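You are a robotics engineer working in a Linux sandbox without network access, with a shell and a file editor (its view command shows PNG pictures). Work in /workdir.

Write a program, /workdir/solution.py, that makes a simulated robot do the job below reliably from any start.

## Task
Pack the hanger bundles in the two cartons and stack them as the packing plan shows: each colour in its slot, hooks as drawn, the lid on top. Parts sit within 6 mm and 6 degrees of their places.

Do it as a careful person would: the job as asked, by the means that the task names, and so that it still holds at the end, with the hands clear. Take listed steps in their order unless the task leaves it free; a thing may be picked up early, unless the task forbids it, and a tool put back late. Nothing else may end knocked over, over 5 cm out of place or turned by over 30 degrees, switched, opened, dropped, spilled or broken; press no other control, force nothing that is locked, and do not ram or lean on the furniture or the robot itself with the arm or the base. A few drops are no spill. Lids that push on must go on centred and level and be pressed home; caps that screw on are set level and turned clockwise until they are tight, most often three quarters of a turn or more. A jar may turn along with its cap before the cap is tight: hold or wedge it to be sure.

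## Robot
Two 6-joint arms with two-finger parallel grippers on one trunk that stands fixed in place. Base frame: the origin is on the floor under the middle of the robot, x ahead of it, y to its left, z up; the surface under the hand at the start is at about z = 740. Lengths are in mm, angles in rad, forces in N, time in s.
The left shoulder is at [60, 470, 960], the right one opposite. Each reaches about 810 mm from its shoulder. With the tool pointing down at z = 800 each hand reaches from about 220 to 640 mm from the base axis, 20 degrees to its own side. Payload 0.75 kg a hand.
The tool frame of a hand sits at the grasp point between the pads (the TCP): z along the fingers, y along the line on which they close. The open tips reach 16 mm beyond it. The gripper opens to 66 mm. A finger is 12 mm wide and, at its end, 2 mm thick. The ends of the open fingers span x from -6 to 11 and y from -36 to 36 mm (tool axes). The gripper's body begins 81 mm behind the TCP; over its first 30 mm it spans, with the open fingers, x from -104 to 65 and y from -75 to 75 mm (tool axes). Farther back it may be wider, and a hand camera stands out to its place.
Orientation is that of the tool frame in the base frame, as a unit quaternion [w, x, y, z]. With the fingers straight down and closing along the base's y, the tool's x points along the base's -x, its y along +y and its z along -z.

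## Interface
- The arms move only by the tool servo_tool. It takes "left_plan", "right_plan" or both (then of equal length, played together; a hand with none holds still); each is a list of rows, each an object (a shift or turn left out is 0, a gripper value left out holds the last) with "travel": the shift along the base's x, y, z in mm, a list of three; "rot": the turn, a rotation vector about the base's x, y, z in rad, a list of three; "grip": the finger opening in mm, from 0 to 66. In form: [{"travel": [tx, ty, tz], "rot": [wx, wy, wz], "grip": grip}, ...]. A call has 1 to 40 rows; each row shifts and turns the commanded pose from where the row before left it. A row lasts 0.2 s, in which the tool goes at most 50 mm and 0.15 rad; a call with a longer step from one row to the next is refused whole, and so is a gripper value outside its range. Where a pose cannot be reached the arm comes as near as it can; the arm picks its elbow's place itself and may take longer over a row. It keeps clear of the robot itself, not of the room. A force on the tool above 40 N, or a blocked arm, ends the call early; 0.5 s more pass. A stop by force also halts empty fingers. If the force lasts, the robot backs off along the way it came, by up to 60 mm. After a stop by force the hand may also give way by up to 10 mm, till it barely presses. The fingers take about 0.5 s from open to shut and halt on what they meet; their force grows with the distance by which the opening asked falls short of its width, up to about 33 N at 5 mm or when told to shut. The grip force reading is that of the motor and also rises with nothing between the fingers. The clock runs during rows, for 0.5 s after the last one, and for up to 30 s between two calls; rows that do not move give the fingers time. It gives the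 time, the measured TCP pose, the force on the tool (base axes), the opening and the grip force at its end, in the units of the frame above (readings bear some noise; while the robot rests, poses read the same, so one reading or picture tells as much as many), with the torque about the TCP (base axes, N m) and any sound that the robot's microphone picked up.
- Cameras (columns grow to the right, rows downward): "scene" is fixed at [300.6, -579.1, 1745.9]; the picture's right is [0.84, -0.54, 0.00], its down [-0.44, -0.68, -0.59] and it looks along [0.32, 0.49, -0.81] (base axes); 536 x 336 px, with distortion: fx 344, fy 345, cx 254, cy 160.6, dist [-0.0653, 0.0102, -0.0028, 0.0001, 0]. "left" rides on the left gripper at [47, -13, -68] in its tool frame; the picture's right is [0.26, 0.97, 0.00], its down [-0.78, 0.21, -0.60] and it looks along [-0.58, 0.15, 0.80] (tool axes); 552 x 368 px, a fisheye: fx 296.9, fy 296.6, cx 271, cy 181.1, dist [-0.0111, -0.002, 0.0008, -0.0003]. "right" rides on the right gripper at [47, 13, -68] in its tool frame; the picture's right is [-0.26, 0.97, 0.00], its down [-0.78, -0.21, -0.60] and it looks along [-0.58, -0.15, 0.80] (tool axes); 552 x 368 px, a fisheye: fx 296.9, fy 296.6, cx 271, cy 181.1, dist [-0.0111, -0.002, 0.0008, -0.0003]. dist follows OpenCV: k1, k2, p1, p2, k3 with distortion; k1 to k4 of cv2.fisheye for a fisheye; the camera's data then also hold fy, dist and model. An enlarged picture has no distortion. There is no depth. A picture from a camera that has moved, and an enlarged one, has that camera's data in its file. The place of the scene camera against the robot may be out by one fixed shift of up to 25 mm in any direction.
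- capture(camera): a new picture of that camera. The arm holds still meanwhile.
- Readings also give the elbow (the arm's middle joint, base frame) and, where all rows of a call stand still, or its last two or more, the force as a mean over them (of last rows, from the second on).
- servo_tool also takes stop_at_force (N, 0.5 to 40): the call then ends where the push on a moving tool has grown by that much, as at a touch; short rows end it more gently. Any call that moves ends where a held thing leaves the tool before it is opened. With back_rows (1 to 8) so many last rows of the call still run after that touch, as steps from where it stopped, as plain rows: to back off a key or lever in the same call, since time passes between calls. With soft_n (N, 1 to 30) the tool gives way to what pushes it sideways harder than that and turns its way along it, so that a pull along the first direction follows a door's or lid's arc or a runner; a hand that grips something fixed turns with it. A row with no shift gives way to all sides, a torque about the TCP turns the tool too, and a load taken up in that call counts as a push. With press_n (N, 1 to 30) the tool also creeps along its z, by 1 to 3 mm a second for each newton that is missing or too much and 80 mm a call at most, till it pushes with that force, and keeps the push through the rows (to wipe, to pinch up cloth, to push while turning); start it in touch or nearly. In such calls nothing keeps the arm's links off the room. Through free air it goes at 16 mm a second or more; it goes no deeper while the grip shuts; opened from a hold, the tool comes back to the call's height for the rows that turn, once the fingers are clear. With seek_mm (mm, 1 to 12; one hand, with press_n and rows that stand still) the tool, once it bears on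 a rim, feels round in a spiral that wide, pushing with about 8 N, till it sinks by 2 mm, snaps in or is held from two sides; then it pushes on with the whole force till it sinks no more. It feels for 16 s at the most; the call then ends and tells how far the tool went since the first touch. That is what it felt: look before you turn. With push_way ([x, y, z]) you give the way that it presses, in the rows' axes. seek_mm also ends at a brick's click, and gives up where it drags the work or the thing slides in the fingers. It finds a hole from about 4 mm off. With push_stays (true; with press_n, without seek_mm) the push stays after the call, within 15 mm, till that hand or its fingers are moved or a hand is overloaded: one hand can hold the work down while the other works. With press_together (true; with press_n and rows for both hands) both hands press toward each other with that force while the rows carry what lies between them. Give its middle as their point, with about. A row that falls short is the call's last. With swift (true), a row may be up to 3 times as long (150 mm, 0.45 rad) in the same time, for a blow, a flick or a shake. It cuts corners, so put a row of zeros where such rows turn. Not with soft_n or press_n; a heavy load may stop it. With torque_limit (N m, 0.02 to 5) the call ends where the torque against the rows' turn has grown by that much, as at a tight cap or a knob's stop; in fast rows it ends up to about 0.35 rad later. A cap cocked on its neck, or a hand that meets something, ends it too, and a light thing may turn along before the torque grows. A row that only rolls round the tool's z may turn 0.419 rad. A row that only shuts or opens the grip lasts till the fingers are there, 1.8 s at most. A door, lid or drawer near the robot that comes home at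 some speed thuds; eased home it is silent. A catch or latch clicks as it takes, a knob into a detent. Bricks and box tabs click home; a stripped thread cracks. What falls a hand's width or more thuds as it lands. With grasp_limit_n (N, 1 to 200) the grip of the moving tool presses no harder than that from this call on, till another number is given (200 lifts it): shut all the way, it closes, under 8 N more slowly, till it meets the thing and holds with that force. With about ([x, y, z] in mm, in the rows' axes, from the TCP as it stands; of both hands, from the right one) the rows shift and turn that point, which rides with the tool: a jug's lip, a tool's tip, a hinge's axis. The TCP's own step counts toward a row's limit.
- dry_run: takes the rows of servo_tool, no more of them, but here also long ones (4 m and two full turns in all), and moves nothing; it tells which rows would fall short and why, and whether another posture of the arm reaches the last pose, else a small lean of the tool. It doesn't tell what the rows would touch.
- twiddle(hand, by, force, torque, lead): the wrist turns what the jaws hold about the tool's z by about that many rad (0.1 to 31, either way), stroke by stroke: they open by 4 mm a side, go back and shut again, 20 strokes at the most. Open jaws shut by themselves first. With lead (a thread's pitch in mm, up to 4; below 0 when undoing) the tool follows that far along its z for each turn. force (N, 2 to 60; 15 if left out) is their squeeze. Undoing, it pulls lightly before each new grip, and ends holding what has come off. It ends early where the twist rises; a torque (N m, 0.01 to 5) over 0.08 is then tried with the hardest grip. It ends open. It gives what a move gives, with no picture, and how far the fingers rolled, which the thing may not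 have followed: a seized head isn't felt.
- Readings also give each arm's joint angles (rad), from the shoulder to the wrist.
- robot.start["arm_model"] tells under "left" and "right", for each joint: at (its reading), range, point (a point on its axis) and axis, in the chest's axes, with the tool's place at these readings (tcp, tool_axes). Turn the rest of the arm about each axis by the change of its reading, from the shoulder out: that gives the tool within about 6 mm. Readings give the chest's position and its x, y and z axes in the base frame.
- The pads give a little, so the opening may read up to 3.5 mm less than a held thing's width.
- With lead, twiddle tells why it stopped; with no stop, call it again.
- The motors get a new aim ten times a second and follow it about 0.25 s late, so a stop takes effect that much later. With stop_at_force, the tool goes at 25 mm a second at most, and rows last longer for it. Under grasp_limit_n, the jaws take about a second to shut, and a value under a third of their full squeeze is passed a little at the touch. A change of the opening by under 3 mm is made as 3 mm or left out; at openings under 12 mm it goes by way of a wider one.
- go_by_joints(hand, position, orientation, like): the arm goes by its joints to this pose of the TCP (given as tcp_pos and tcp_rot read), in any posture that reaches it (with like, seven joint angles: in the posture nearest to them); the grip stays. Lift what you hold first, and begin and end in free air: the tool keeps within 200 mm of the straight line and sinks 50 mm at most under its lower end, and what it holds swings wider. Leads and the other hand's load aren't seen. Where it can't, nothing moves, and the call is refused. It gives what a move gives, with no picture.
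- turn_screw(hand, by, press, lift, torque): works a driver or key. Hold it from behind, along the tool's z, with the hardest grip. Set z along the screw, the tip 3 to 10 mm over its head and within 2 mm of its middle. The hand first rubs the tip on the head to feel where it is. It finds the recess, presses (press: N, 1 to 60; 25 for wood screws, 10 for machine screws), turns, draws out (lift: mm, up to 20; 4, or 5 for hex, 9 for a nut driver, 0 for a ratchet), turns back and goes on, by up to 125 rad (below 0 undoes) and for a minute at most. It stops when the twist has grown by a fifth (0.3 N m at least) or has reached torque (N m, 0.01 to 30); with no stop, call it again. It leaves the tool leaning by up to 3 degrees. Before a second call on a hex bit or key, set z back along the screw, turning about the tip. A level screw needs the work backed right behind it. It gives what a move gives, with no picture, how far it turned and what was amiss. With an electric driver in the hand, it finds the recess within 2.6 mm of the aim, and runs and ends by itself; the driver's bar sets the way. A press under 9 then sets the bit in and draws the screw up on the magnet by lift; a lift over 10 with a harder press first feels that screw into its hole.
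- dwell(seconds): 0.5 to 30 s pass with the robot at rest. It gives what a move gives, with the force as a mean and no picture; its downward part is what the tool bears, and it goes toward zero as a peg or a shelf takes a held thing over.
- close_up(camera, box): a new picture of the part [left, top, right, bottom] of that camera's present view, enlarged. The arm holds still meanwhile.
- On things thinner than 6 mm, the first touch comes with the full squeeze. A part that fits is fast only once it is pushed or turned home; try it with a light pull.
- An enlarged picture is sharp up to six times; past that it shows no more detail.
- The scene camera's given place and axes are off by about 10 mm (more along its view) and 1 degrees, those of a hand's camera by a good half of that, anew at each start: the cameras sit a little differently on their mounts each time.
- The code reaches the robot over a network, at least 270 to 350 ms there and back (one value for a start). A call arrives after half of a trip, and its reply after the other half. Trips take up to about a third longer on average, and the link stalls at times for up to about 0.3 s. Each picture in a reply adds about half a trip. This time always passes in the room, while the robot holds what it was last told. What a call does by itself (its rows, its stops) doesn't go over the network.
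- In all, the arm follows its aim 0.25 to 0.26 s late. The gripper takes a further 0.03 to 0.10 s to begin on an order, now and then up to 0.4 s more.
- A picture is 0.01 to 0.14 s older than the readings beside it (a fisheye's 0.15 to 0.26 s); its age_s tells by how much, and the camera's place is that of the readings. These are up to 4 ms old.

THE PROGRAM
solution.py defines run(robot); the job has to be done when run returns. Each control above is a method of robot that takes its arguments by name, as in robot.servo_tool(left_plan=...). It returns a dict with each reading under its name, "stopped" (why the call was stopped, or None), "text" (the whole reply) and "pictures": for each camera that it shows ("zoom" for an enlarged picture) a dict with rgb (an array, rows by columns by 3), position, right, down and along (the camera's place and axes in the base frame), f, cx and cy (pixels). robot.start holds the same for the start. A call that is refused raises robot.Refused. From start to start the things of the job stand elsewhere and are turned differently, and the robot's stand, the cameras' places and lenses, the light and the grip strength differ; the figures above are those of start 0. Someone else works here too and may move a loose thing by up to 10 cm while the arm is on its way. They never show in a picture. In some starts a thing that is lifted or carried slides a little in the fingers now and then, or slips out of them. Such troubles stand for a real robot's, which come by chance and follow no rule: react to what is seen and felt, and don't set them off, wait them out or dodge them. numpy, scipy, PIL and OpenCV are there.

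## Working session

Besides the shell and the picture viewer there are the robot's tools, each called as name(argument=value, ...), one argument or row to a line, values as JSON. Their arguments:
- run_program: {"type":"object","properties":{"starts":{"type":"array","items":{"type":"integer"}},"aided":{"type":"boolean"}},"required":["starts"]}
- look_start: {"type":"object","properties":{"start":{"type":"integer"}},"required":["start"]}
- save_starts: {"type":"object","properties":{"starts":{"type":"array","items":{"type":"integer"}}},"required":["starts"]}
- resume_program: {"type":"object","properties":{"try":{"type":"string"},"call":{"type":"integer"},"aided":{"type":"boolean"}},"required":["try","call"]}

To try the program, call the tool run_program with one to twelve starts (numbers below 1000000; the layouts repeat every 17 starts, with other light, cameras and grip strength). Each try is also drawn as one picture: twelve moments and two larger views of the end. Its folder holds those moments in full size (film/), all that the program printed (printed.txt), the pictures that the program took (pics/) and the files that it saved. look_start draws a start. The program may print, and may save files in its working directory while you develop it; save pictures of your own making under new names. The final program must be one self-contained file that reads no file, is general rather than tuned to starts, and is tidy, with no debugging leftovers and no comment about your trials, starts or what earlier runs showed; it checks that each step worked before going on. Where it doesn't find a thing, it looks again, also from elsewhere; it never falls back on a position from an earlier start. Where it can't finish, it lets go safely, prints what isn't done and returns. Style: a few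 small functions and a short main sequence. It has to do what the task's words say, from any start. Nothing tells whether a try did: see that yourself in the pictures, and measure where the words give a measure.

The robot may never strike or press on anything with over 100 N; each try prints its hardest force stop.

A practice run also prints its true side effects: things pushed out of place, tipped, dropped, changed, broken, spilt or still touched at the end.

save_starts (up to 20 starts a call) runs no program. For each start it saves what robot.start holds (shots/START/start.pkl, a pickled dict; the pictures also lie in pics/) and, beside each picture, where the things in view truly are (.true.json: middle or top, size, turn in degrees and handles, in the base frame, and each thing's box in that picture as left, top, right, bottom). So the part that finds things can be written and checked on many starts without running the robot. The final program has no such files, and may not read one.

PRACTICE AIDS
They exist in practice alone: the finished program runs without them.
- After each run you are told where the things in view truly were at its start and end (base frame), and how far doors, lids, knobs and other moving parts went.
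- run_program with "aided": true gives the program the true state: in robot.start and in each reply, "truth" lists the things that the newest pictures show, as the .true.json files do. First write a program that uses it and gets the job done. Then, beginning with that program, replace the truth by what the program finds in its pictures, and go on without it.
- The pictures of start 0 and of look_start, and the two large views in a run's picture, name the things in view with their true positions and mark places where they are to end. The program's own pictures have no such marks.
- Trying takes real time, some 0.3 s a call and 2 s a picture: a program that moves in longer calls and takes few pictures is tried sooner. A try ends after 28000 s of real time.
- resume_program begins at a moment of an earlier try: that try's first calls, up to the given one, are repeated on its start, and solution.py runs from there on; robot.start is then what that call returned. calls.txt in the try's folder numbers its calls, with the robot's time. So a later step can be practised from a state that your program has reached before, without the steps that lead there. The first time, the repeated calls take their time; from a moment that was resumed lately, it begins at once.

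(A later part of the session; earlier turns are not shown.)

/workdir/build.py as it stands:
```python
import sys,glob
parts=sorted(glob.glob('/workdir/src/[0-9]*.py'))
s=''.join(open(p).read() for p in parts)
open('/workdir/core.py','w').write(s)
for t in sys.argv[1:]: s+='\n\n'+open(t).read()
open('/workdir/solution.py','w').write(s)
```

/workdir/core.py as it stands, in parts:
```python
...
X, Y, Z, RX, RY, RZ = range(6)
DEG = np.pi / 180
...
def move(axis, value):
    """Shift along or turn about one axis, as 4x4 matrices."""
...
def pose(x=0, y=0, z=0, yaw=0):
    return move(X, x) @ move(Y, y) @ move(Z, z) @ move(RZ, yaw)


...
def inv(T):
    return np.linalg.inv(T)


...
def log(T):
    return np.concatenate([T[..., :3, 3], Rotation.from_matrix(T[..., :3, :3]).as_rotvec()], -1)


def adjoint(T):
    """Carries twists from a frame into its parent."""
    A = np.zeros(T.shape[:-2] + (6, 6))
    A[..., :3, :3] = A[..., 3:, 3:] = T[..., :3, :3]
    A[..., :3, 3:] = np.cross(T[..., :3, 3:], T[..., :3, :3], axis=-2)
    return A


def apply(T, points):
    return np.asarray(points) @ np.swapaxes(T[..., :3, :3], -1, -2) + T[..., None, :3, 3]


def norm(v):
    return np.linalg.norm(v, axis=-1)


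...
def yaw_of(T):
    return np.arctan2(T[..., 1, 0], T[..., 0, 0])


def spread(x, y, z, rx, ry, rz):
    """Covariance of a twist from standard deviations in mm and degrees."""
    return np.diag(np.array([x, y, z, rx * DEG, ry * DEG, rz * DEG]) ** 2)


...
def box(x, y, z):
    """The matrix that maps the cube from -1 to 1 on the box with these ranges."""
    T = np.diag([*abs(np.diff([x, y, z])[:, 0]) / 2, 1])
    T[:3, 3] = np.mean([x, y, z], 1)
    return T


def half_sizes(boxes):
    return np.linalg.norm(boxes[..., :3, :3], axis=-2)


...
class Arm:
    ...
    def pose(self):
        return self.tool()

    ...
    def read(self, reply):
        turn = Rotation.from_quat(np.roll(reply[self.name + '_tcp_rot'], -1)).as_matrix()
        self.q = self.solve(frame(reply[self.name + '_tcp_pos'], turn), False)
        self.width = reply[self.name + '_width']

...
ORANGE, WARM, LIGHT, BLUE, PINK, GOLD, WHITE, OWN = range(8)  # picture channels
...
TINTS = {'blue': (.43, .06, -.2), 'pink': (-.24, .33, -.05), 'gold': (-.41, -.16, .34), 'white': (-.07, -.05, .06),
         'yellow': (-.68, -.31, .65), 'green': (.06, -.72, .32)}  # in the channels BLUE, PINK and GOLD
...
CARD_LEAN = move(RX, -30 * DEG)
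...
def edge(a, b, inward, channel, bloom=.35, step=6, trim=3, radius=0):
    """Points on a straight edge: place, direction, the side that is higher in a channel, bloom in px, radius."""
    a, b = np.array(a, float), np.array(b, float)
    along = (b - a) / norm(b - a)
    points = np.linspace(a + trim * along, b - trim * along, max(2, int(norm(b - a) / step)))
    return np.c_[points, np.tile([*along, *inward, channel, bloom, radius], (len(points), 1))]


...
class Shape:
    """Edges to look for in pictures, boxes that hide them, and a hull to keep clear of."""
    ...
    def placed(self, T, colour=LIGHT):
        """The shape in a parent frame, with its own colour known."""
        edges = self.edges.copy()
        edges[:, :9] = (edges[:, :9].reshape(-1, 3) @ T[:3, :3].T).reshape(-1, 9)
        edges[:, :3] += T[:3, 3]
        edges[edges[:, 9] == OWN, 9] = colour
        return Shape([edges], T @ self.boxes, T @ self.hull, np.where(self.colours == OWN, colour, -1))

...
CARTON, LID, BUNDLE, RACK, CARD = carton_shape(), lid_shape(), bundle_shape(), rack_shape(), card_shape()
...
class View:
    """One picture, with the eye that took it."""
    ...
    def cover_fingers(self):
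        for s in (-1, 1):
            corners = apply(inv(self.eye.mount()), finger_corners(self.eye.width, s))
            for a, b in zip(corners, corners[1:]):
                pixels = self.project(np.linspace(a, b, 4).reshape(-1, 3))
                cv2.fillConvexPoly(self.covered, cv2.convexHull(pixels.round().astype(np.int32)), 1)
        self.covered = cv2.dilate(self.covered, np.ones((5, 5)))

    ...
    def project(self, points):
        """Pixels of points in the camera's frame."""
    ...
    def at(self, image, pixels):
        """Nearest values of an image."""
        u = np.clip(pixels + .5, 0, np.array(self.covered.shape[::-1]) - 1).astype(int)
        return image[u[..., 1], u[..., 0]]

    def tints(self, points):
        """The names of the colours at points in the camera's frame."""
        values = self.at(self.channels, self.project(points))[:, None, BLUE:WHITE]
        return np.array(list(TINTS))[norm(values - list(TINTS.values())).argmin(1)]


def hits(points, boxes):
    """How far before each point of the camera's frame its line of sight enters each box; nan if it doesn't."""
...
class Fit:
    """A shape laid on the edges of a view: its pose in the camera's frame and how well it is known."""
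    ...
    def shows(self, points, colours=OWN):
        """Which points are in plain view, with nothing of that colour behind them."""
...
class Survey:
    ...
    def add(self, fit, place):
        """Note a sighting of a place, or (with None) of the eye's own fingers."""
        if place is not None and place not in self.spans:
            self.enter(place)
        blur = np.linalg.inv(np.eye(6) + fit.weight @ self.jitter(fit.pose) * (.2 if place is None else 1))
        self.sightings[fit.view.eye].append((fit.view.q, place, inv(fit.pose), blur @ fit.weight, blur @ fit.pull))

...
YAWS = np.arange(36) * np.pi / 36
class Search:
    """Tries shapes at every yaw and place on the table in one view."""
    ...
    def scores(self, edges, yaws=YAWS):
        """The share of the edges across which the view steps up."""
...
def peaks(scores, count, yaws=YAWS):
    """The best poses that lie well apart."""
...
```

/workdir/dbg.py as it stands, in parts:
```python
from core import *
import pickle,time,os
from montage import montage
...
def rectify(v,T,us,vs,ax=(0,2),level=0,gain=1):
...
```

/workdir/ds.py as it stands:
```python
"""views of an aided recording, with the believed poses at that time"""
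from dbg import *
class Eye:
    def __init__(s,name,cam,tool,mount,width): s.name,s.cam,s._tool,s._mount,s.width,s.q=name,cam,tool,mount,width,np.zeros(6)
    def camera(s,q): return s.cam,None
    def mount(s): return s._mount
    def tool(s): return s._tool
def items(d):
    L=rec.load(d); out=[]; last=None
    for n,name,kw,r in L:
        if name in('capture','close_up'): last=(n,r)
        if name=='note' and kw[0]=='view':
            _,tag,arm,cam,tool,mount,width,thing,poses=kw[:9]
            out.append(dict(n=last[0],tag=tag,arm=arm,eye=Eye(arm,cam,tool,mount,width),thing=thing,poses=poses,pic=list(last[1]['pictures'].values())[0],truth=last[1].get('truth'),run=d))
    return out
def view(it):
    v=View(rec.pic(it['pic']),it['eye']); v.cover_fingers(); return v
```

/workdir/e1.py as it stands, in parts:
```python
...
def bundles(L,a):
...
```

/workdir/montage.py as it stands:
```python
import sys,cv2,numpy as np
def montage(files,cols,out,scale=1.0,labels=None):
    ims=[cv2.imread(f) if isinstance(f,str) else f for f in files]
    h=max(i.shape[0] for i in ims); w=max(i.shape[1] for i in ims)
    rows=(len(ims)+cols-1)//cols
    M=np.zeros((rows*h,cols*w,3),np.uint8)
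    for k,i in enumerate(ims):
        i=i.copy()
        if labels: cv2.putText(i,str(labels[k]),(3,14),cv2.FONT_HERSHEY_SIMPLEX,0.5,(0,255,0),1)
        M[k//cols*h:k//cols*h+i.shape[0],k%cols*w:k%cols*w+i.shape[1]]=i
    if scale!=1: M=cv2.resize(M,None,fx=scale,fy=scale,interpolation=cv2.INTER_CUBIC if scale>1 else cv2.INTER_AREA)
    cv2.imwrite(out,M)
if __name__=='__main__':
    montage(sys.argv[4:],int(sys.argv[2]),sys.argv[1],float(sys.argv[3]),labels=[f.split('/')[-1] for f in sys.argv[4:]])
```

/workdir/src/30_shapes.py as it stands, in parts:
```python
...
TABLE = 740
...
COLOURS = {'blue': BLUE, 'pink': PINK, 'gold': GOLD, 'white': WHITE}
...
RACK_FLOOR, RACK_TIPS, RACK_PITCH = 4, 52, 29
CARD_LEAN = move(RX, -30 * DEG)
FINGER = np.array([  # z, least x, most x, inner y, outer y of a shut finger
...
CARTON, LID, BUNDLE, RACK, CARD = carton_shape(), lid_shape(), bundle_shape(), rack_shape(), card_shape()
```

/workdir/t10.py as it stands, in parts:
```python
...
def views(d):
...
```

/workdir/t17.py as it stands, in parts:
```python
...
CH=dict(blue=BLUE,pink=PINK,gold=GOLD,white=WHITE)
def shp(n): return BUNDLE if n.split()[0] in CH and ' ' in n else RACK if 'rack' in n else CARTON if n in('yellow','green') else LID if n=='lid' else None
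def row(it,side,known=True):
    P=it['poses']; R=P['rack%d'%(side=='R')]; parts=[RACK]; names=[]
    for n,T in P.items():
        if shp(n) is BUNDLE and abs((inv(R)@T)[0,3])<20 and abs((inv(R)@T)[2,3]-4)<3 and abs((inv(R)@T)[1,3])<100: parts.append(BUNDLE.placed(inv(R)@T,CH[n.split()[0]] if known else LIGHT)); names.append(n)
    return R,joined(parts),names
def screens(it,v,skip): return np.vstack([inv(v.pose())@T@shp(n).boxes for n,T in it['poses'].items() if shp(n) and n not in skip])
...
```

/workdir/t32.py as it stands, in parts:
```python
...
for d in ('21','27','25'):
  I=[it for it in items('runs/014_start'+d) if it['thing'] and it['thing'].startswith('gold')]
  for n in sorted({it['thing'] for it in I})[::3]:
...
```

View /workdir/v/m.png

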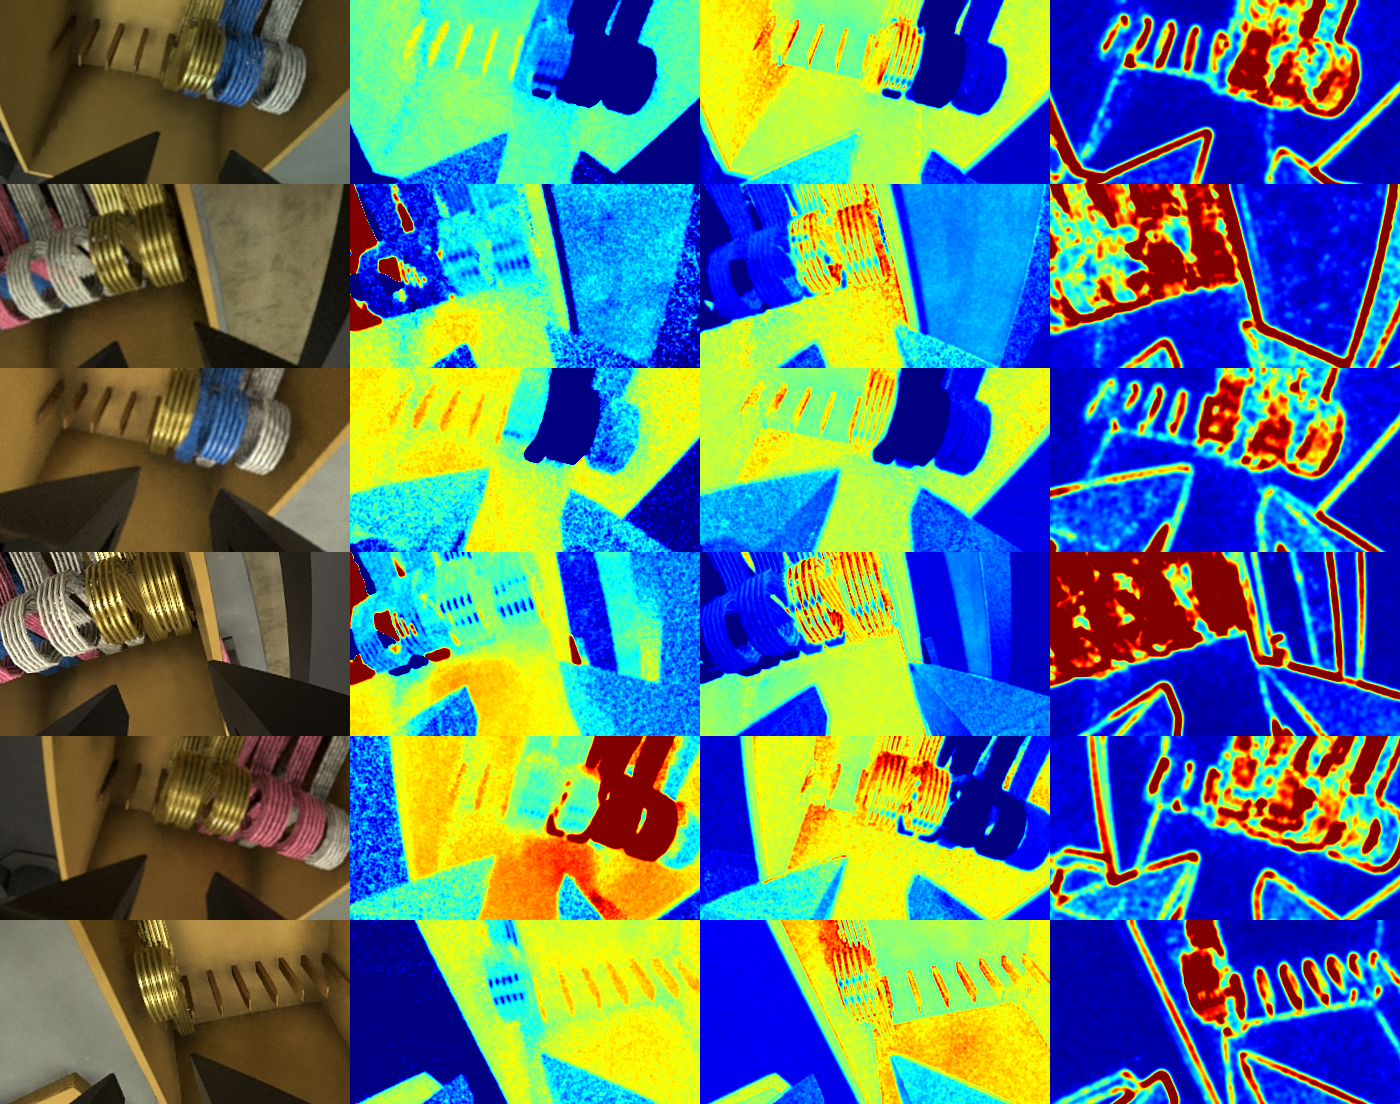

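```bash
cd /workdir; export OMP_NUM_THREADS=1; cat > t33.py <<'EOF'
from t17 import *
import collections
def grooves(off=.75,r=21.2):
    a=np.linspace(10,170,9)*DEG; P=np.c_[r*np.cos(a),0*a,105.5+r*np.sin(a)]
    return np.vstack([edge(p+(0,y+s*off,0),q+(0,y+s*off,0),(0,s,0),LIGHT,0,9,2) for p,q in zip(P,P[1:]) for y in(-5.1,-1.7,1.7,5.1) for s in(-1,1)])
G=grooves()
shapes=dict(sil=BUNDLE,gro=Shape([G],BUNDLE.boxes,(),OWN),both=Shape([BUNDLE.edges,G],BUNDLE.boxes,(),OWN))
A=adjoint(pose(z=115)); R=collections.defaultdict(list)
for d in sys.argv[1:]:
  I=[it for it in items('runs/014_start'+d) if it['thing'] and shp(it['thing']) is BUNDLE and it['tag'] in('before','held','over','after')]
  for it in I:
    v=view(it); n=it['thing']; c=n.split()[0]; sc=screens(it,v,[n]); Z=inv(v.pose())@it['poses'][n]
    cov=A@(spread(3,.7,3,.7,3,.7) if it['tag'] in('held','over') else spread(2.5,2.5,1.5,1.5,1.5,1.2))@A.T
    for k,S in shapes.items():
        S=S.placed(np.eye(4),CH[c]); f=Fit(v,S,Z,cov,sc); f0=Fit(v,S,Z@pose(30,0,-10)@move(RY,-.2),cov,sc)
        R[it['tag'],c=='gold',k].append([f.share,f.count,f0.share,f0.count,*log(pose(z=-115)@inv(Z)@f.pose@pose(z=115))/[1,1,1,DEG,DEG,DEG]])
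np.set_printoptions(precision=1)
for k in sorted(R):
    r=np.array(R[k]); print(f'{str(k):28s} n={len(r):3d} share {r[:,0].min():.2f} {np.median(r[:,0]):.2f} count {r[:,1].min():.0f} {np.median(r[:,1]):.0f} null {np.median(r[:,2]):.2f} {r[:,2].max():.2f} mean',r[:,4:].mean(0),'sd',r[:,4:].std(0))
EOF
time python3 t33.py 21 27 25
```

```text
Traceback (most recent call last):
  File "/workdir/t33.py", line 9, in <module>
    for d in sys.argv[1:]:
             ^^^
NameError: name 'sys' is not defined. Did you forget to import 'sys'?

real	0m0.347s
user	0m0.298s
sys	0m0.048s
```

```bash
cd /workdir; export OMP_NUM_THREADS=1; sed -i 's/^import pickle,time,os/import pickle,time,os,sys/' dbg.py; time python3 t33.py 21 27 25
```

```text
('after', False, 'both')     n= 30 share 0.59 0.68 count 90 130 null 0.65 0.76 mean [-0.4 -0.7 -0.6  0.2 -0.  -0.1] sd [1.5 1.2 0.5 0.9 0.3 0.6]
('after', False, 'gro')      n= 30 share 0.62 0.76 count 55 74 null 0.90 1.00 mean [-0.2 -0.4 -1.  -0.1  0.   0. ] sd [1.1 1.3 0.2 0.3 0.1 0.3]
('after', False, 'sil')      n= 30 share 0.39 0.67 count 20 64 null 0.59 0.74 mean [-0.2 -0.6  0.2  0.2 -0.  -0.2] sd [0.9 1.5 0.5 0.9 0.3 0.5]
('after', True, 'both')      n= 12 share 0.50 0.62 count 77 121 null 0.60 0.70 mean [-0.5 -0.2 -0.8 -0.3 -0.3  0.1] sd [0.7 1.4 0.5 1.  0.4 0.6]
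('after', True, 'gro')       n= 12 share 0.72 0.79 count 60 76 null 0.73 1.00 mean [-0.4 -0.6 -1.  -0.2  0.  -0.1] sd [0.9 0.7 0.3 0.3 0.1 0.3]
('after', True, 'sil')       n= 12 share 0.26 0.52 count 22 58 null 0.56 0.71 mean [-0.2  0.5 -0.  -0.   0.   0.2] sd [0.6 3.6 0.4 1.9 0.5 0.9]
('before', False, 'both')    n= 30 share 0.58 0.67 count 101 138 null 0.54 0.73 mean [-0.2 -0.9 -0.6  0.2 -0.2  0. ] sd [1.6 1.  0.7 0.8 0.4 0.5]
('before', False, 'gro')     n= 30 share 0.60 0.77 count 48 68 null 0.76 0.97 mean [-0.  -1.  -1.  -0.2 -0.   0.1] sd [1.8 0.8 0.4 0.4 0.1 0.2]
('before', False, 'sil')     n= 30 share 0.56 0.70 count 54 80 null 0.57 0.85 mean [ 0.1 -0.8  0.5  0.2 -0.2  0. ] sd [0.8 1.  0.5 0.8 0.5 0.4]
('before', True, 'both')     n= 12 share 0.55 0.66 count 107 136 null 0.48 0.66 mean [-0.3 -0.8 -0.9  0.3  0.1  0.2] sd [1.3 0.6 0.4 0.7 0.5 0.5]
('before', True, 'gro')      n= 12 share 0.54 0.74 count 43 70 null 0.54 0.96 mean [-0.  -0.9 -0.9 -0.1  0.   0. ] sd [1.5 0.6 0.3 0.4 0.1 0.3]
('before', True, 'sil')      n= 12 share 0.49 0.62 count 54 70 null 0.53 0.81 mean [-0.3 -0.3 -0.1  0.1  0.1  0.1] sd [0.5 1.3 0.3 0.9 0.4 0.6]
('held', False, 'both')      n= 30 share 0.45 0.57 count 75 90 null 0.48 0.60 mean [ 0.2 -0.4 -0.6  0.2 -0.4 -0.1] sd [2.6 0.5 1.2 0.4 1.9 0.3]
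('held', False, 'gro')       n= 30 share 0.37 0.55 count 26 42 null 0.46 0.74 mean [ 0.3 -0.4 -0.7  0.  -0.   0. ] sd [2.6 0.5 1.2 0.1 0.5 0.2]
('held', False, 'sil')       n= 30 share 0.51 0.73 count 39 58 null 0.57 0.81 mean [ 0.  -0.5  1.   0.1 -0.4 -0.1] sd [1.  0.6 0.9 0.3 1.7 0.3]
('held', True, 'both')       n= 12 share 0.47 0.59 count 69 90 null 0.47 0.59 mean [-0.1 -0.5 -0.4  0.3  0.2 -0.2] sd [2.1 0.3 1.  0.4 1.  0.5]
('held', True, 'gro')        n= 12 share 0.42 0.56 count 30 41 null 0.42 0.61 mean [ 0.4 -0.4 -0.9  0.   0.   0. ] sd [2.2 0.4 1.1 0.1 0.5 0.2]
('held', True, 'sil')        n= 12 share 0.34 0.68 count 31 50 null 0.60 0.86 mean [ 0.2 -0.2 -0.4  0.2 -0.1 -0.2] sd [1.2 0.5 1.7 0.2 0.9 0.6]
('over', False, 'both')      n= 60 share 0.46 0.57 count 62 88 null 0.48 0.64 mean [ 0.3 -0.5 -0.9  0.1 -0.2 -0.1] sd [2.3 0.5 1.6 0.5 1.8 0.4]
('over', False, 'gro')       n= 60 share 0.36 0.55 count 23 38 null 0.43 0.75 mean [ 0.2 -0.5 -0.9  0.1 -0.1  0. ] sd [2.2 0.4 1.5 0.1 0.5 0.2]
('over', False, 'sil')       n= 60 share 0.43 0.70 count 21 54 null 0.53 0.83 mean [ 0.2 -0.4  0.5 -0.  -0.5 -0.1] sd [0.9 0.6 1.1 0.4 1.9 0.3]
('over', True, 'both')       n= 24 share 0.35 0.54 count 55 85 null 0.47 0.65 mean [-0.1 -0.3 -1.   0.2 -0.2 -0.1] sd [2.2 0.7 1.1 0.8 1.  0.8]
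('over', True, 'gro')        n= 24 share 0.38 0.56 count 28 39 null 0.38 0.61 mean [ 0.1 -0.5 -0.4  0.   0.   0. ] sd [2.  0.3 1.  0.1 0.4 0.2]
('over', True, 'sil')        n= 24 share 0.26 0.57 count 23 44 null 0.49 0.77 mean [-0.1 -0.1 -0.6 -0.  -0.3 -0.1] sd [0.8 0.3 1.7 0.9 1.  0.7]
real	0m46.436s
user	0m42.968s
sys	0m3.406s
```

```bash
cd /workdir; export OMP_NUM_THREADS=1; cat > t29.py <<'EOF'
from t17 import *
import collections,glob
A0=pose(0,0,84.5)@move(RY,-35*DEG); arc=apply(A0,[(x,y,0) for x in (8,11,14,17) for y in (-6,-3,0,3,6)]); ARC=A0@box((0,22),(-9,9),(-3.5,3.5))
W=[[],[]]
for d in sorted(glob.glob('runs/012*')+glob.glob('runs/014*')[:1]):
  out=collections.defaultdict(lambda:np.zeros(4,int)); nv=0
  for it in items(d):
    if it['tag'] not in('survey',) and not(it['tag']=='zoom' and it['thing']=='rack'): continue
    v=View(rec.pic(it['pic']),it['eye'])
    if it['arm']!='scene': v.cover_fingers(); sides='LR'; cov=spread(3,3,3,.5,.5,.5)
    else: sides=[min('LR',key=lambda s:norm(v.project(apply(inv(v.pose())@row(it,s)[0],[(0,0,60)]))[0]-[268,166]))]; cov=spread(25,25,25,1,1,1.5)
    for side in sides:
        R,S,names=row(it,side)
        if it['arm']!='scene' and norm((inv(v.pose())@R)[:3,3])>450: continue
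        f=Fit(v,S,inv(v.pose())@R,cov)
        if f.share<.45 or f.count<100: continue
        nv+=1; Ts=[inv(R)@it['poses'][n]@move(RZ,t) for n in names for t in(0,np.pi)]; arcs=np.array(Ts)@ARC
        for j,T in enumerate(Ts):
            n=names[j//2]; k=j%2; c=n.split()[0]; P=apply(T,arc); P=P[f.shows(P)]
            B=np.vstack([np.delete(arcs,j,0),S.boxes[S.colours==CH[c]]]); B=B@np.array([np.diag([*(1+1.2/h),1]) for h in half_sizes(B)])
            P=apply(f.pose,P); P=P[np.isnan(hits(P,f.pose@B)).all(0)]
            t=v.tints(P)
            if c=='white': w=v.at(v.channels,v.project(P))[:,WHITE]; W[k]+=list(w[t==c]); t[w<.4]='g'
            out[n][2*k:2*k+2]+=((t==c).sum(),len(t))
  print(d[-2:],nv,' '.join(f'{n[0]}{n[-2:]} {o[0]}/{o[1]}:{o[2]}/{o[3]}' for n,o in out.items()))
for w in W: print(len(w),np.percentile(w,[5,25,50,75,95]))
EOF
time python3 t29.py
```

```text
17 13 pL0 17/17:0/0 gL1 2/2:0/7 gL2 11/11:0/7 wL3 2/8:1/13 bL4 1/1:1/10 wL5 4/12:0/14 pL6 26/30:2/21 bR0 4/4:0/11 wR1 3/5:15/15 gR2 7/7:0/19 gR3 20/22:1/8 bR4 6/10:0/12 wR5 1/1:3/13 pR6 0/0:0/9
18 14 pL0 29/29:0/6 gL1 14/14:1/8 gL2 7/10:0/2 wL3 11/27:0/1 bL4 21/23:0/1 wL5 8/9:0/8 pL6 7/10:0/6 bR0 0/0:0/7 wR1 2/4:2/9 gR2 6/6:0/17 gR3 8/12:0/11 bR4 0/2:0/15 wR5 1/1:8/18 pR6 3/3:0/20
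19 12 pL0 11/11:0/11 gL1 1/1:0/8 gL2 3/3:0/6 wL3 5/8:2/15 bL4 11/11:0/27 wL5 12/40:16/23 pL6 30/34:0/40 bR0 2/6:0/5 wR1 2/3:1/1 gR2 0/0:0/0 gR3 2/13:0/0 bR4 10/13:0/25 wR5 8/8:0/6 pR6 0/1:0/15
20 10 pL0 3/3:0/6 gL1 0/0:0/0 gL2 0/0:0/0 wL3 8/14:0/6 bL4 25/26:2/24 wL5 9/17:8/14 pL6 17/23:1/27 bR0 0/0:0/8 wR1 2/4:0/0 gR2 4/8:0/0 gR3 8/10:0/1 bR4 9/9:0/34 wR5 4/5:9/20 pR6 9/10:0/5
25 8 pL0 0/0:0/0 gL1 0/0:0/0 gL2 0/0:0/0 wL3 0/0:0/0 bL4 0/0:0/0 wL5 0/4:1/1 pL6 12/12:0/11 bR0 0/0:0/0 wR1 0/0:0/0 gR2 0/0:0/0 gR3 0/0:0/0 bR4 4/4:0/1 wR5 15/15:10/10 pR6 19/20:0/18
167 [0.26 0.35 0.43 0.52 0.68]
104 [0.23 0.39 0.52 0.59 0.66]
real	0m7.624s
user	0m6.928s
sys	0m0.586s
```

```bash
cd /workdir; export OMP_NUM_THREADS=1; python3 - <<'EOF'
s=open('t29.py').read()
s=s.replace("            t=v.tints(P)\n","""            if c=='white' and len(P):
                B=S.boxes[(S.colours>0)&(S.colours!=WHITE)]; B=B@np.diag([1,.8,.6,1]); b=np.nan_to_num(hits(P,f.pose@B),nan=-999).max(0); b2=np.nan_to_num(hits(P,f.pose@RACK.boxes),nan=-999).max(0); P=P[b>b2]
            t=v.tints(P)
""").replace("t[w<.4]='g'","t[w<.25]='g'").replace("for n,o in out.items()))","for n,o in out.items() if n[0]=='w'))").replace("glob.glob('runs/014*')[:1]","glob.glob('runs/014*')[:4]")
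open('t29.py','w').write(s)
EOF
time python3 t29.py
```

```text
17 13 wL3 4/4:1/6 wL5 0/0:1/2 wR1 1/3:1/1 wR5 1/1:3/6
18 14 wL3 18/23:1/1 wL5 4/4:0/4 wR1 2/4:1/4 wR5 1/1:2/5
19 12 wL3 4/6:4/10 wL5 5/7:0/5 wR1 0/0:0/0 wR5 0/0:0/2
20 10 wL3 5/6:2/6 wL5 2/2:0/6 wR1 0/1:0/0 wR5 0/0:1/9
21 10 wL3 0/0:0/1 wL5 10/13:0/3 wR1 1/1:0/3 wR5 1/1:0/16
22 9 wL3 0/0:0/0 wL5 0/0:0/2 wR1 0/0:0/0 wR5 8/8:0/0
23 10 wL3 0/0:0/3 wL5 18/20:0/5 wR1 2/2:0/0 wR5 1/2:1/17
25 8 wL3 0/0:0/0 wL5 3/3:1/1 wR1 0/0:0/0 wR5 2/2:1/1
93 [0.31 0.37 0.44 0.52 0.66]
21 [0.25 0.34 0.45 0.54 0.6 ]
real	0m10.639s
user	0m9.943s
sys	0m0.684s
```

```bash
cd /workdir; export OMP_NUM_THREADS=1
cat > t34.py <<'EOF'
from t17 import *
ims=[]
for d,k in (('18',0),('18',1)):
  it=[it for it in items('runs/012_start'+d) if it['thing']=='card'][k]; v=View(rec.pic(it['pic']),it['eye'])
  if it['arm']!='scene': v.cover_fingers()
  S=Search(v); yaws=YAWS[10:27]-np.pi; T=next(peaks(S.scores(CARD.edges[::4],yaws),1,yaws))[1]
  f=Fit(v,CARD,inv(v.pose())@T,spread(8,8,8,1,1,3)); print(f.share,f.count)
  ims.append(rectify(v,v.pose()@f.pose@CARD_LEAN,np.arange(-215,100,.4),np.arange(260,0,-.4),gain=1.3))
montage(ims,2,'v/m.png',1)
EOF
python3 t34.py; grep -h '!!!' runs/014*/log.txt runs/011*/log.txt | cut -c1-170 | head -20
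```

```text
0.8897435897435897 347
0.9107142857142857 306
375  570 !!! RECOVER the lid was missed width 0.0
376    0 !!! lid elsewhere true-believed [-91.3 -20.5  -0.2] yaw 1.3 tilt 0 (bel 0.0) z [740.0, 790.0]
381    0 !!! believed [671.1 494.5 740.  -80.9  -0.    0. ] lies [([671.0, 495.0, 765.0], -81.0, 0, [740.0, 790.0])]
 32    0 !!! yellow elsewhere true-believed [81.2 39.8 -0. ] yaw 0.4 tilt 0 (bel 0.0) z [740.0, 892.0]
 32    0 !!! RECOVER the yellow has moved width 29.9
 38    0 !!! believed [574.  -87.7 740.1 -20.9   0.   -0. ] lies [([574.0, -87.0, 816.0], -21.0, 0, [740.0, 892.0])]
 74    0 !!! yellow elsewhere true-believed [ 3.6  2.1 -0.1] yaw -0.6 tilt 0 (bel 0.0) z [740.0, 892.0]
 85  138 !!! RECOVER the right arm was stopped: stopped in row 5 (right hand): the held thing left the tool; the commanded pose is now the measured one width 0.0
 91    0 !!! believed [420.   99.2 896.7 -92.3   0.1  -0.4] lies [([440.0, 104.0, 837.0], -92.0, 19, [771.0, 902.0])]
438  655 !!! RECOVER the lid does not go in width 12.9
247  388 !!! RECOVER the green does not go in width 4.7
226  339 !!! RECOVER the green does not go in width 4.7
 64    0 !!! yellow elsewhere true-believed [-15.1   8.8  -0. ] yaw -1.8 tilt 0 (bel 0.0) z [740.0, 892.0]
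365    0 !!! yellow elsewhere true-believed [ 7.3 -6.8  0. ] yaw 2.5 tilt 0 (bel 0.0) z [740.0, 892.0]
365    0 !!! green elsewhere true-believed [ 8.1 -7.2  0.3] yaw 2.6 tilt 0 (bel 0.0) z [884.0, 1036.0]
```

View /workdir/v/m.png

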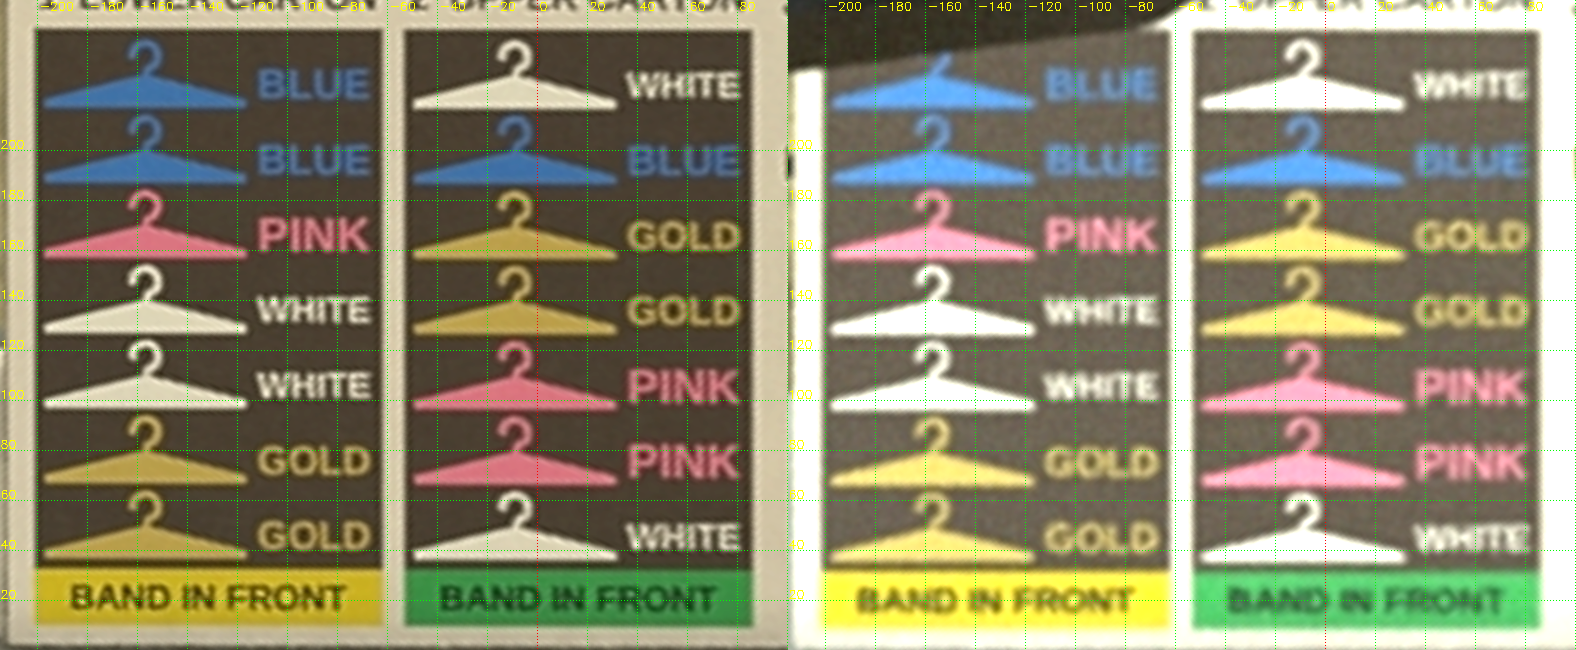

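```bash
cd /workdir; export OMP_NUM_THREADS=1; cp -r src src_ctx3; cat > src/55_finding.py <<'EOF'


# ------------------------------------------------------------------- finding

CELL, BORDER = 5, 56
GROUND = np.moveaxis(np.mgrid[-30:1330:CELL, -930:930:CELL], 0, -1)
YAWS = np.arange(36) * np.pi / 36
CREST = np.array([(s * x, 0, z) for s in (-1, 1) for x, z in [(8, 125), (17, 118), *((x, 73 - .364 * x) for x in range(30, 125, 13))]])


class Search:
    """Tries shapes at every yaw and place on the table in one view."""

    def __init__(self, view):
        self.view, self.layers = view, {}
        self.picture = cv2.GaussianBlur(view.channels, (0, 0), .8)
        self.picture[view.covered > 0] = np.nan

    def shifted(self, cell, channel):
        """What the view shows at that many cells from each place."""
        x, y, level = cell
        if level not in self.layers:
            points = np.dstack([GROUND, np.full(GROUND.shape[:2], TABLE + level * CELL)])
            pixels = self.view.project(apply(inv(self.view.pose()), points))
            self.layers[level] = np.moveaxis(self.view.at(self.picture, pixels), 2, 0).copy()
        return self.layers[level][channel, BORDER + x:x - BORDER, BORDER + y:y - BORDER]

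    def scores(self, pairs, channels, full, yaws=YAWS):
        """How much higher the view is at the first point of each pair than at the second."""
        cells = np.round(apply(pose(yaw=yaws)[:, None], pairs) / CELL).astype(int)
        return np.array([sum(np.nan_to_num(np.clip(self.shifted(a, c) - self.shifted(b, c), -full, full), copy=False)
                             for (a, b), c in zip(turned, channels)) for turned in cells]) / (full * len(pairs))

    def places(self, shape):
        """The likeliest poses of a carton, the lid or the card."""
        edges, yaws = shape.edges[::len(shape.edges) // 80], YAWS - np.pi * (shape is CARD)
        ways = edges[:, 6:9] / norm(edges[:, 6:9])[:, None]
        pairs = edges[:, None, :3] + [[4], [-7]] * ways[:, None]
        return peaks(self.scores(pairs, edges[:, 9].astype(int), .15, yaws), yaws, .15)

    def racks(self):
        """The likeliest poses of a row of seven bundles."""
        pairs = [(p, p + (0, aside, 0)) for p in CREST for aside in (-20, 20)]
        pairs += [((s * 118, 0, 24), (s * x, 0, 11)) for s in (-1, 1) for x in (140, 145, 150, 155)]
        pairs = np.add(pairs, (0, 0, RACK_FLOOR))
        single = np.max([self.scores(pairs, [c] * len(pairs), .25) for c in COLOURS.values()], 0)
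        slots = np.round(apply(pose(yaw=YAWS), RACK_SLOTS[:, :3, 3])[..., :2] / CELL).astype(int)
        rows = [sum(np.roll(layer, -cell, (0, 1)) for cell in cells) / 7 for layer, cells in zip(single, slots)]
        return peaks(np.array(rows), YAWS, .4)


def peaks(scores, yaws, least):
    """The best poses that lie well apart."""
    for _ in range(8):
        k, i, j = np.unravel_index(scores.argmax(), scores.shape)
        if scores[k, i, j] < least:
            return
        yield pose(*GROUND[BORDER + i, BORDER + j], TABLE, yaws[k])
        scores[np.arange(k - 3, k + 4) % len(yaws), max(i - 4, 0):i + 5, max(j - 4, 0):j + 5] = -1
EOF
python3 - <<'EOF'
p='src/30_shapes.py'; s=open(p).read()
s=s.replace("CARD_LEAN =","RACK_SLOTS = pose(0, np.arange(-3, 4) * RACK_PITCH, RACK_FLOOR)\nCARD_LEAN =",1)
open(p,'w').write(s)
EOF
python3 build.py; cat > t24.py <<'EOF'
from t17 import *
def err(T,P,sym=np.pi): return norm(T[:2,3]-P[:2,3]), ((yaw_of(T)-yaw_of(P)+sym/2)%sym-sym/2)/DEG
for d in (17,18,19,20):
  for it in items(f'runs/012_start{d}'):
    if it['tag']=='zoom' or it['thing']=='rack': continue
    v=View(rec.pic(it['pic']),it['eye']); P=it['poses']
    if it['arm']!='scene': v.cover_fingers()
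    S=Search(v)
    for sh,names in ((CARTON,['yellow','green']),(LID,['lid']),(CARD,['card'])):
        if it['thing'] and it['thing'] not in names: continue
        t=time.time(); o=''
        for T in list(S.places(sh))[:5]:
            f=Fit(v,sh,inv(v.pose())@T,spread(7,7,12 if it['arm']=='scene' else 3,.7,.7,3))
            n=min(names,key=lambda n:err(T,P[n])[0]); e=err(T,P[n]); o+=f' [{n[0]} {e[0]:.0f},{e[1]:.0f} {f.share:.2f}/{f.count}]'
        print(d,it['arm'][0],it['thing'] or names[0],o,f'{time.time()-t:.1f}s')
EOF
python3 t24.py
```

```text
17 s yellow  [g 20,0 0.98/404] [y 23,2 0.90/338] [g 27,0 0.99/410] [y 20,2 0.88/339] [y 71,87 0.47/181] 0.6s
17 s lid  [l 29,0 0.77/186] [l 225,-10 0.51/124] [l 47,0 0.76/185] [l 27,0 0.77/186] [l 306,-15 0.52/127] 0.5s
17 s card  [c 25,5 0.98/305] [c 25,5 0.99/304] [c 67,5 0.88/276] [c 117,10 0.72/184] [c 60,5 0.98/302] 0.9s
17 l yellow  [y 4,2 0.95/391] [y 64,-88 0.47/165] [y 103,-3 0.38/159] [y 62,-3 0.47/193] [y 36,42 0.13/54] 0.6s
17 l lid  [l 5,-0 0.96/206] [l 25,-0 0.95/205] [l 298,5 0.48/116] [l 45,-0 0.51/109] [l 276,5 0.45/108] 0.5s
17 l card  [c 15,5 0.90/318] [c 65,5 0.43/139] [c 165,5 0.59/142] [c 45,-10 0.24/84] [c 136,5 0.43/159] 0.9s
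17 l yellow  [y 4,2 0.92/378] [y 64,-88 0.48/197] [y 67,87 0.45/187] [y 48,2 0.40/164] [y 36,2 0.92/378] 0.6s
17 l lid  [l 5,0 1.00/226] [l 20,0 1.00/225] [l 45,0 0.56/117] [l 30,0 1.00/226] [l 55,0 0.52/114] 0.5s
17 r yellow  [y 1,2 0.90/331] [y 66,-88 0.42/175] [y 33,2 0.89/330] [y 69,-88 0.54/190] [y 178,2 0.33/102] 0.6s
17 r green  [g 6,0 0.96/380] [g 64,-90 0.48/192] [g 27,0 0.96/380] [g 41,0 0.55/218] [g 180,0 0.45/95] 0.6s
17 r green  [g 3,0 0.99/335] [g 34,0 0.99/336] [g 27,0 0.99/335] [g 59,0 0.46/155] [g 70,0 0.45/157] 0.6s
17 r yellow  [y 1,2 0.91/355] [y 70,87 0.43/178] [y 56,-3 0.48/187] [y 68,-88 0.47/176] [y 34,2 0.92/356] 0.6s
18 s yellow  [g 30,-1 0.83/343] [y 619,84 0.40/165] [y 26,-1 0.52/215] [y 350,24 0.15/60] [y 47,-1 0.51/212] 0.5s
18 s lid  [l 23,0 0.76/184] [l 83,-90 0.51/123] [l 363,-85 0.57/138] [l 871,-85 0.55/133] [l 56,15 0.34/82] 0.4s
18 s card  [c 49,0 0.96/376] [c 27,0 0.78/305] [c 72,0 0.55/215] [c 91,0 0.96/376] [c 154,0 0.46/180] 0.8s
18 l yellow  [y 1,-1 0.95/382] [y 25,-1 0.94/381] [y 184,-1 0.35/111] [y 174,-1 0.36/130] [y 68,89 0.57/229] 0.6s
18 l lid  [l 4,0 0.90/208] [l 33,0 0.90/209] [l 66,-90 0.49/105] [l 58,0 0.55/115] [l 33,0 0.90/209] 0.5s
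18 l card  [c 55,0 0.92/309] [c 165,0 0.50/163] [c 79,0 0.42/143] [c 34,5 0.97/327] [c 150,0 0.43/130] 0.9s
18 l yellow  [y 1,-1 0.95/382] [y 68,89 0.51/204] [y 30,-1 0.95/379] [y 25,-1 0.95/381] [y 68,89 0.41/169] 0.6s
18 l lid  [l 2,0 1.00/216] [l 127,0 0.38/93] [l 27,0 1.00/216] [l 23,0 1.00/215] [l 53,0 0.49/119] 0.5s
18 r yellow  [y 4,-1 0.89/369] [y 66,89 0.47/195] [y 48,89 0.45/181] [y 176,-1 0.39/120] [y 25,-1 0.90/373] 0.6s
18 r green  [g 4,-1 0.96/377] [g 23,-1 0.97/379] [g 31,-1 0.96/377] [g 69,89 0.45/171] [g 64,-1 0.56/179] 0.6s
18 r green  [g 1,-1 0.98/289] [g 37,-1 0.48/144] [g 64,-1 0.43/129] [g 66,89 0.61/146] [g 35,-1 0.98/290] 0.6s
18 r yellow  [y 4,-1 0.84/312] [y 25,-1 0.85/315] [y 40,-1 0.51/186] [y 178,-1 0.39/126] [y 176,-1 0.38/124] 0.6s
19 s yellow  [y 6,2 0.97/400] [g 18,1 0.98/403] [g 77,1 0.50/207] [y 30,2 0.97/399] [g 23,1 0.98/403] 0.6s
19 s lid  [l 3,1 1.00/242] [l 346,-14 0.67/161] [l 59,-89 0.60/146] [l 57,-89 0.49/119] [l 22,1 1.00/242] 0.4s
19 s card  [c 25,10 1.00/344] [c 59,10 0.92/320] [c 106,15 0.71/204] [c 19,10 1.00/342] [c 132,10 0.48/183] 0.8s
19 l yellow  [y 2,2 0.96/397] [y 66,-88 0.49/197] [y 61,2 0.47/196] [y 96,2 0.42/174] [y 25,2 0.96/398] 0.6s
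19 l lid  [l 2,1 1.00/221] [l 27,1 1.00/221] [l 23,1 1.00/221] [l 52,1 0.53/120] [l 53,1 0.56/117] 0.5s
19 l card  [c 19,5 0.90/309] [c 39,5 0.44/149] [c 39,0 0.88/303] [c 133,5 0.52/152] [c 43,10 0.90/310] 0.9s
19 l yellow  [y 2,2 0.96/326] [g 514,-69 0.27/97] [y 56,2 0.63/177] [g 396,-69 0.19/66] [y 26,2 0.96/327] 0.5s
19 l lid  [l 2,1 1.00/209] [l 27,1 1.00/209] [l 33,1 1.00/209] [l 58,1 0.57/108] [l 52,1 0.51/108] 0.5s
19 r yellow  [y 3,2 0.89/329] [y 68,-88 0.50/176] [y 26,2 0.89/330] [y 71,87 0.43/177] [y 25,2 0.89/329] 0.6s
19 r green  [g 3,1 0.96/395] [g 63,1 0.47/196] [g 30,1 0.96/397] [g 46,1 0.54/211] [g 97,1 0.39/162] 0.6s
19 r green  [g 6,1 0.90/317] [g 69,-89 0.47/161] [g 68,-89 0.45/152] [y 69,-88 0.53/217] [y 8,2 0.80/251] 0.6s
19 r yellow  [y 3,2 0.87/351] [y 39,-3 0.87/351] [y 66,-88 0.46/184] [y 109,-3 0.32/130] [y 71,-88 0.42/167] 0.6s
20 s yellow  [y 20,1 0.84/345] [g 20,3 0.81/333] [y 477,81 0.41/171] [g 35,3 0.77/320] [y 50,1 0.83/343] 0.5s
20 s lid  [l 31,1 0.80/194] [l 59,1 0.61/148] [l 14,-4 0.81/196] [l 560,-4 0.68/165] [l 269,16 0.68/164] 0.4s
20 s card  [c 25,0 1.00/371] [c 46,5 0.97/361] [c 48,0 0.99/369] [c 68,0 1.00/370] [c 97,5 0.65/215] 0.8s
20 l yellow  [y 2,1 0.96/338] [y 177,1 0.44/121] [y 180,1 0.45/91] [y 190,1 0.42/79] [y 69,86 0.46/165] 0.6s
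20 l lid  [l 2,1 1.00/210] [l 23,1 1.00/209] [l 27,1 1.00/210] [l 48,1 0.62/123] [l 57,1 0.54/122] 0.5s
20 l card  [c 58,0 0.89/323] [c 105,0 0.41/147] [c 204,0 0.46/178] [c 52,5 0.91/330] [c 73,-5 0.81/295] 0.9s
20 l yellow  [y 1,1 0.98/349] [y 69,-89 0.47/169] [y 42,1 0.99/350] [y 45,1 0.57/188] [y 70,1 0.55/177] 0.6s
20 l lid  [l 2,1 1.00/211] [l 39,1 0.57/126] [l 27,1 1.00/211] [l 63,1 0.51/118] [l 72,-89 0.45/87] 0.5s
20 r yellow  [y 4,1 0.86/355] [y 46,1 0.46/189] [y 40,1 0.46/188] [y 71,-89 0.48/198] [y 177,1 0.34/105] 0.6s
20 r green  [g 4,3 0.95/300] [g 47,-2 0.60/183] [g 138,3 0.40/122] [g 72,3 0.49/164] [g 107,3 0.44/142] 0.6s
20 r green  [g 1,-2 0.98/264] [y 4,1 0.80/227] [g 47,-2 0.62/166] [y 56,1 0.57/140] [g 31,-2 0.63/183] 0.6s
20 r yellow  [y 4,1 0.87/297] [y 40,1 0.49/168] [y 56,1 0.47/162] [y 86,1 0.44/149] [y 26,1 0.88/301] 0.6s
```

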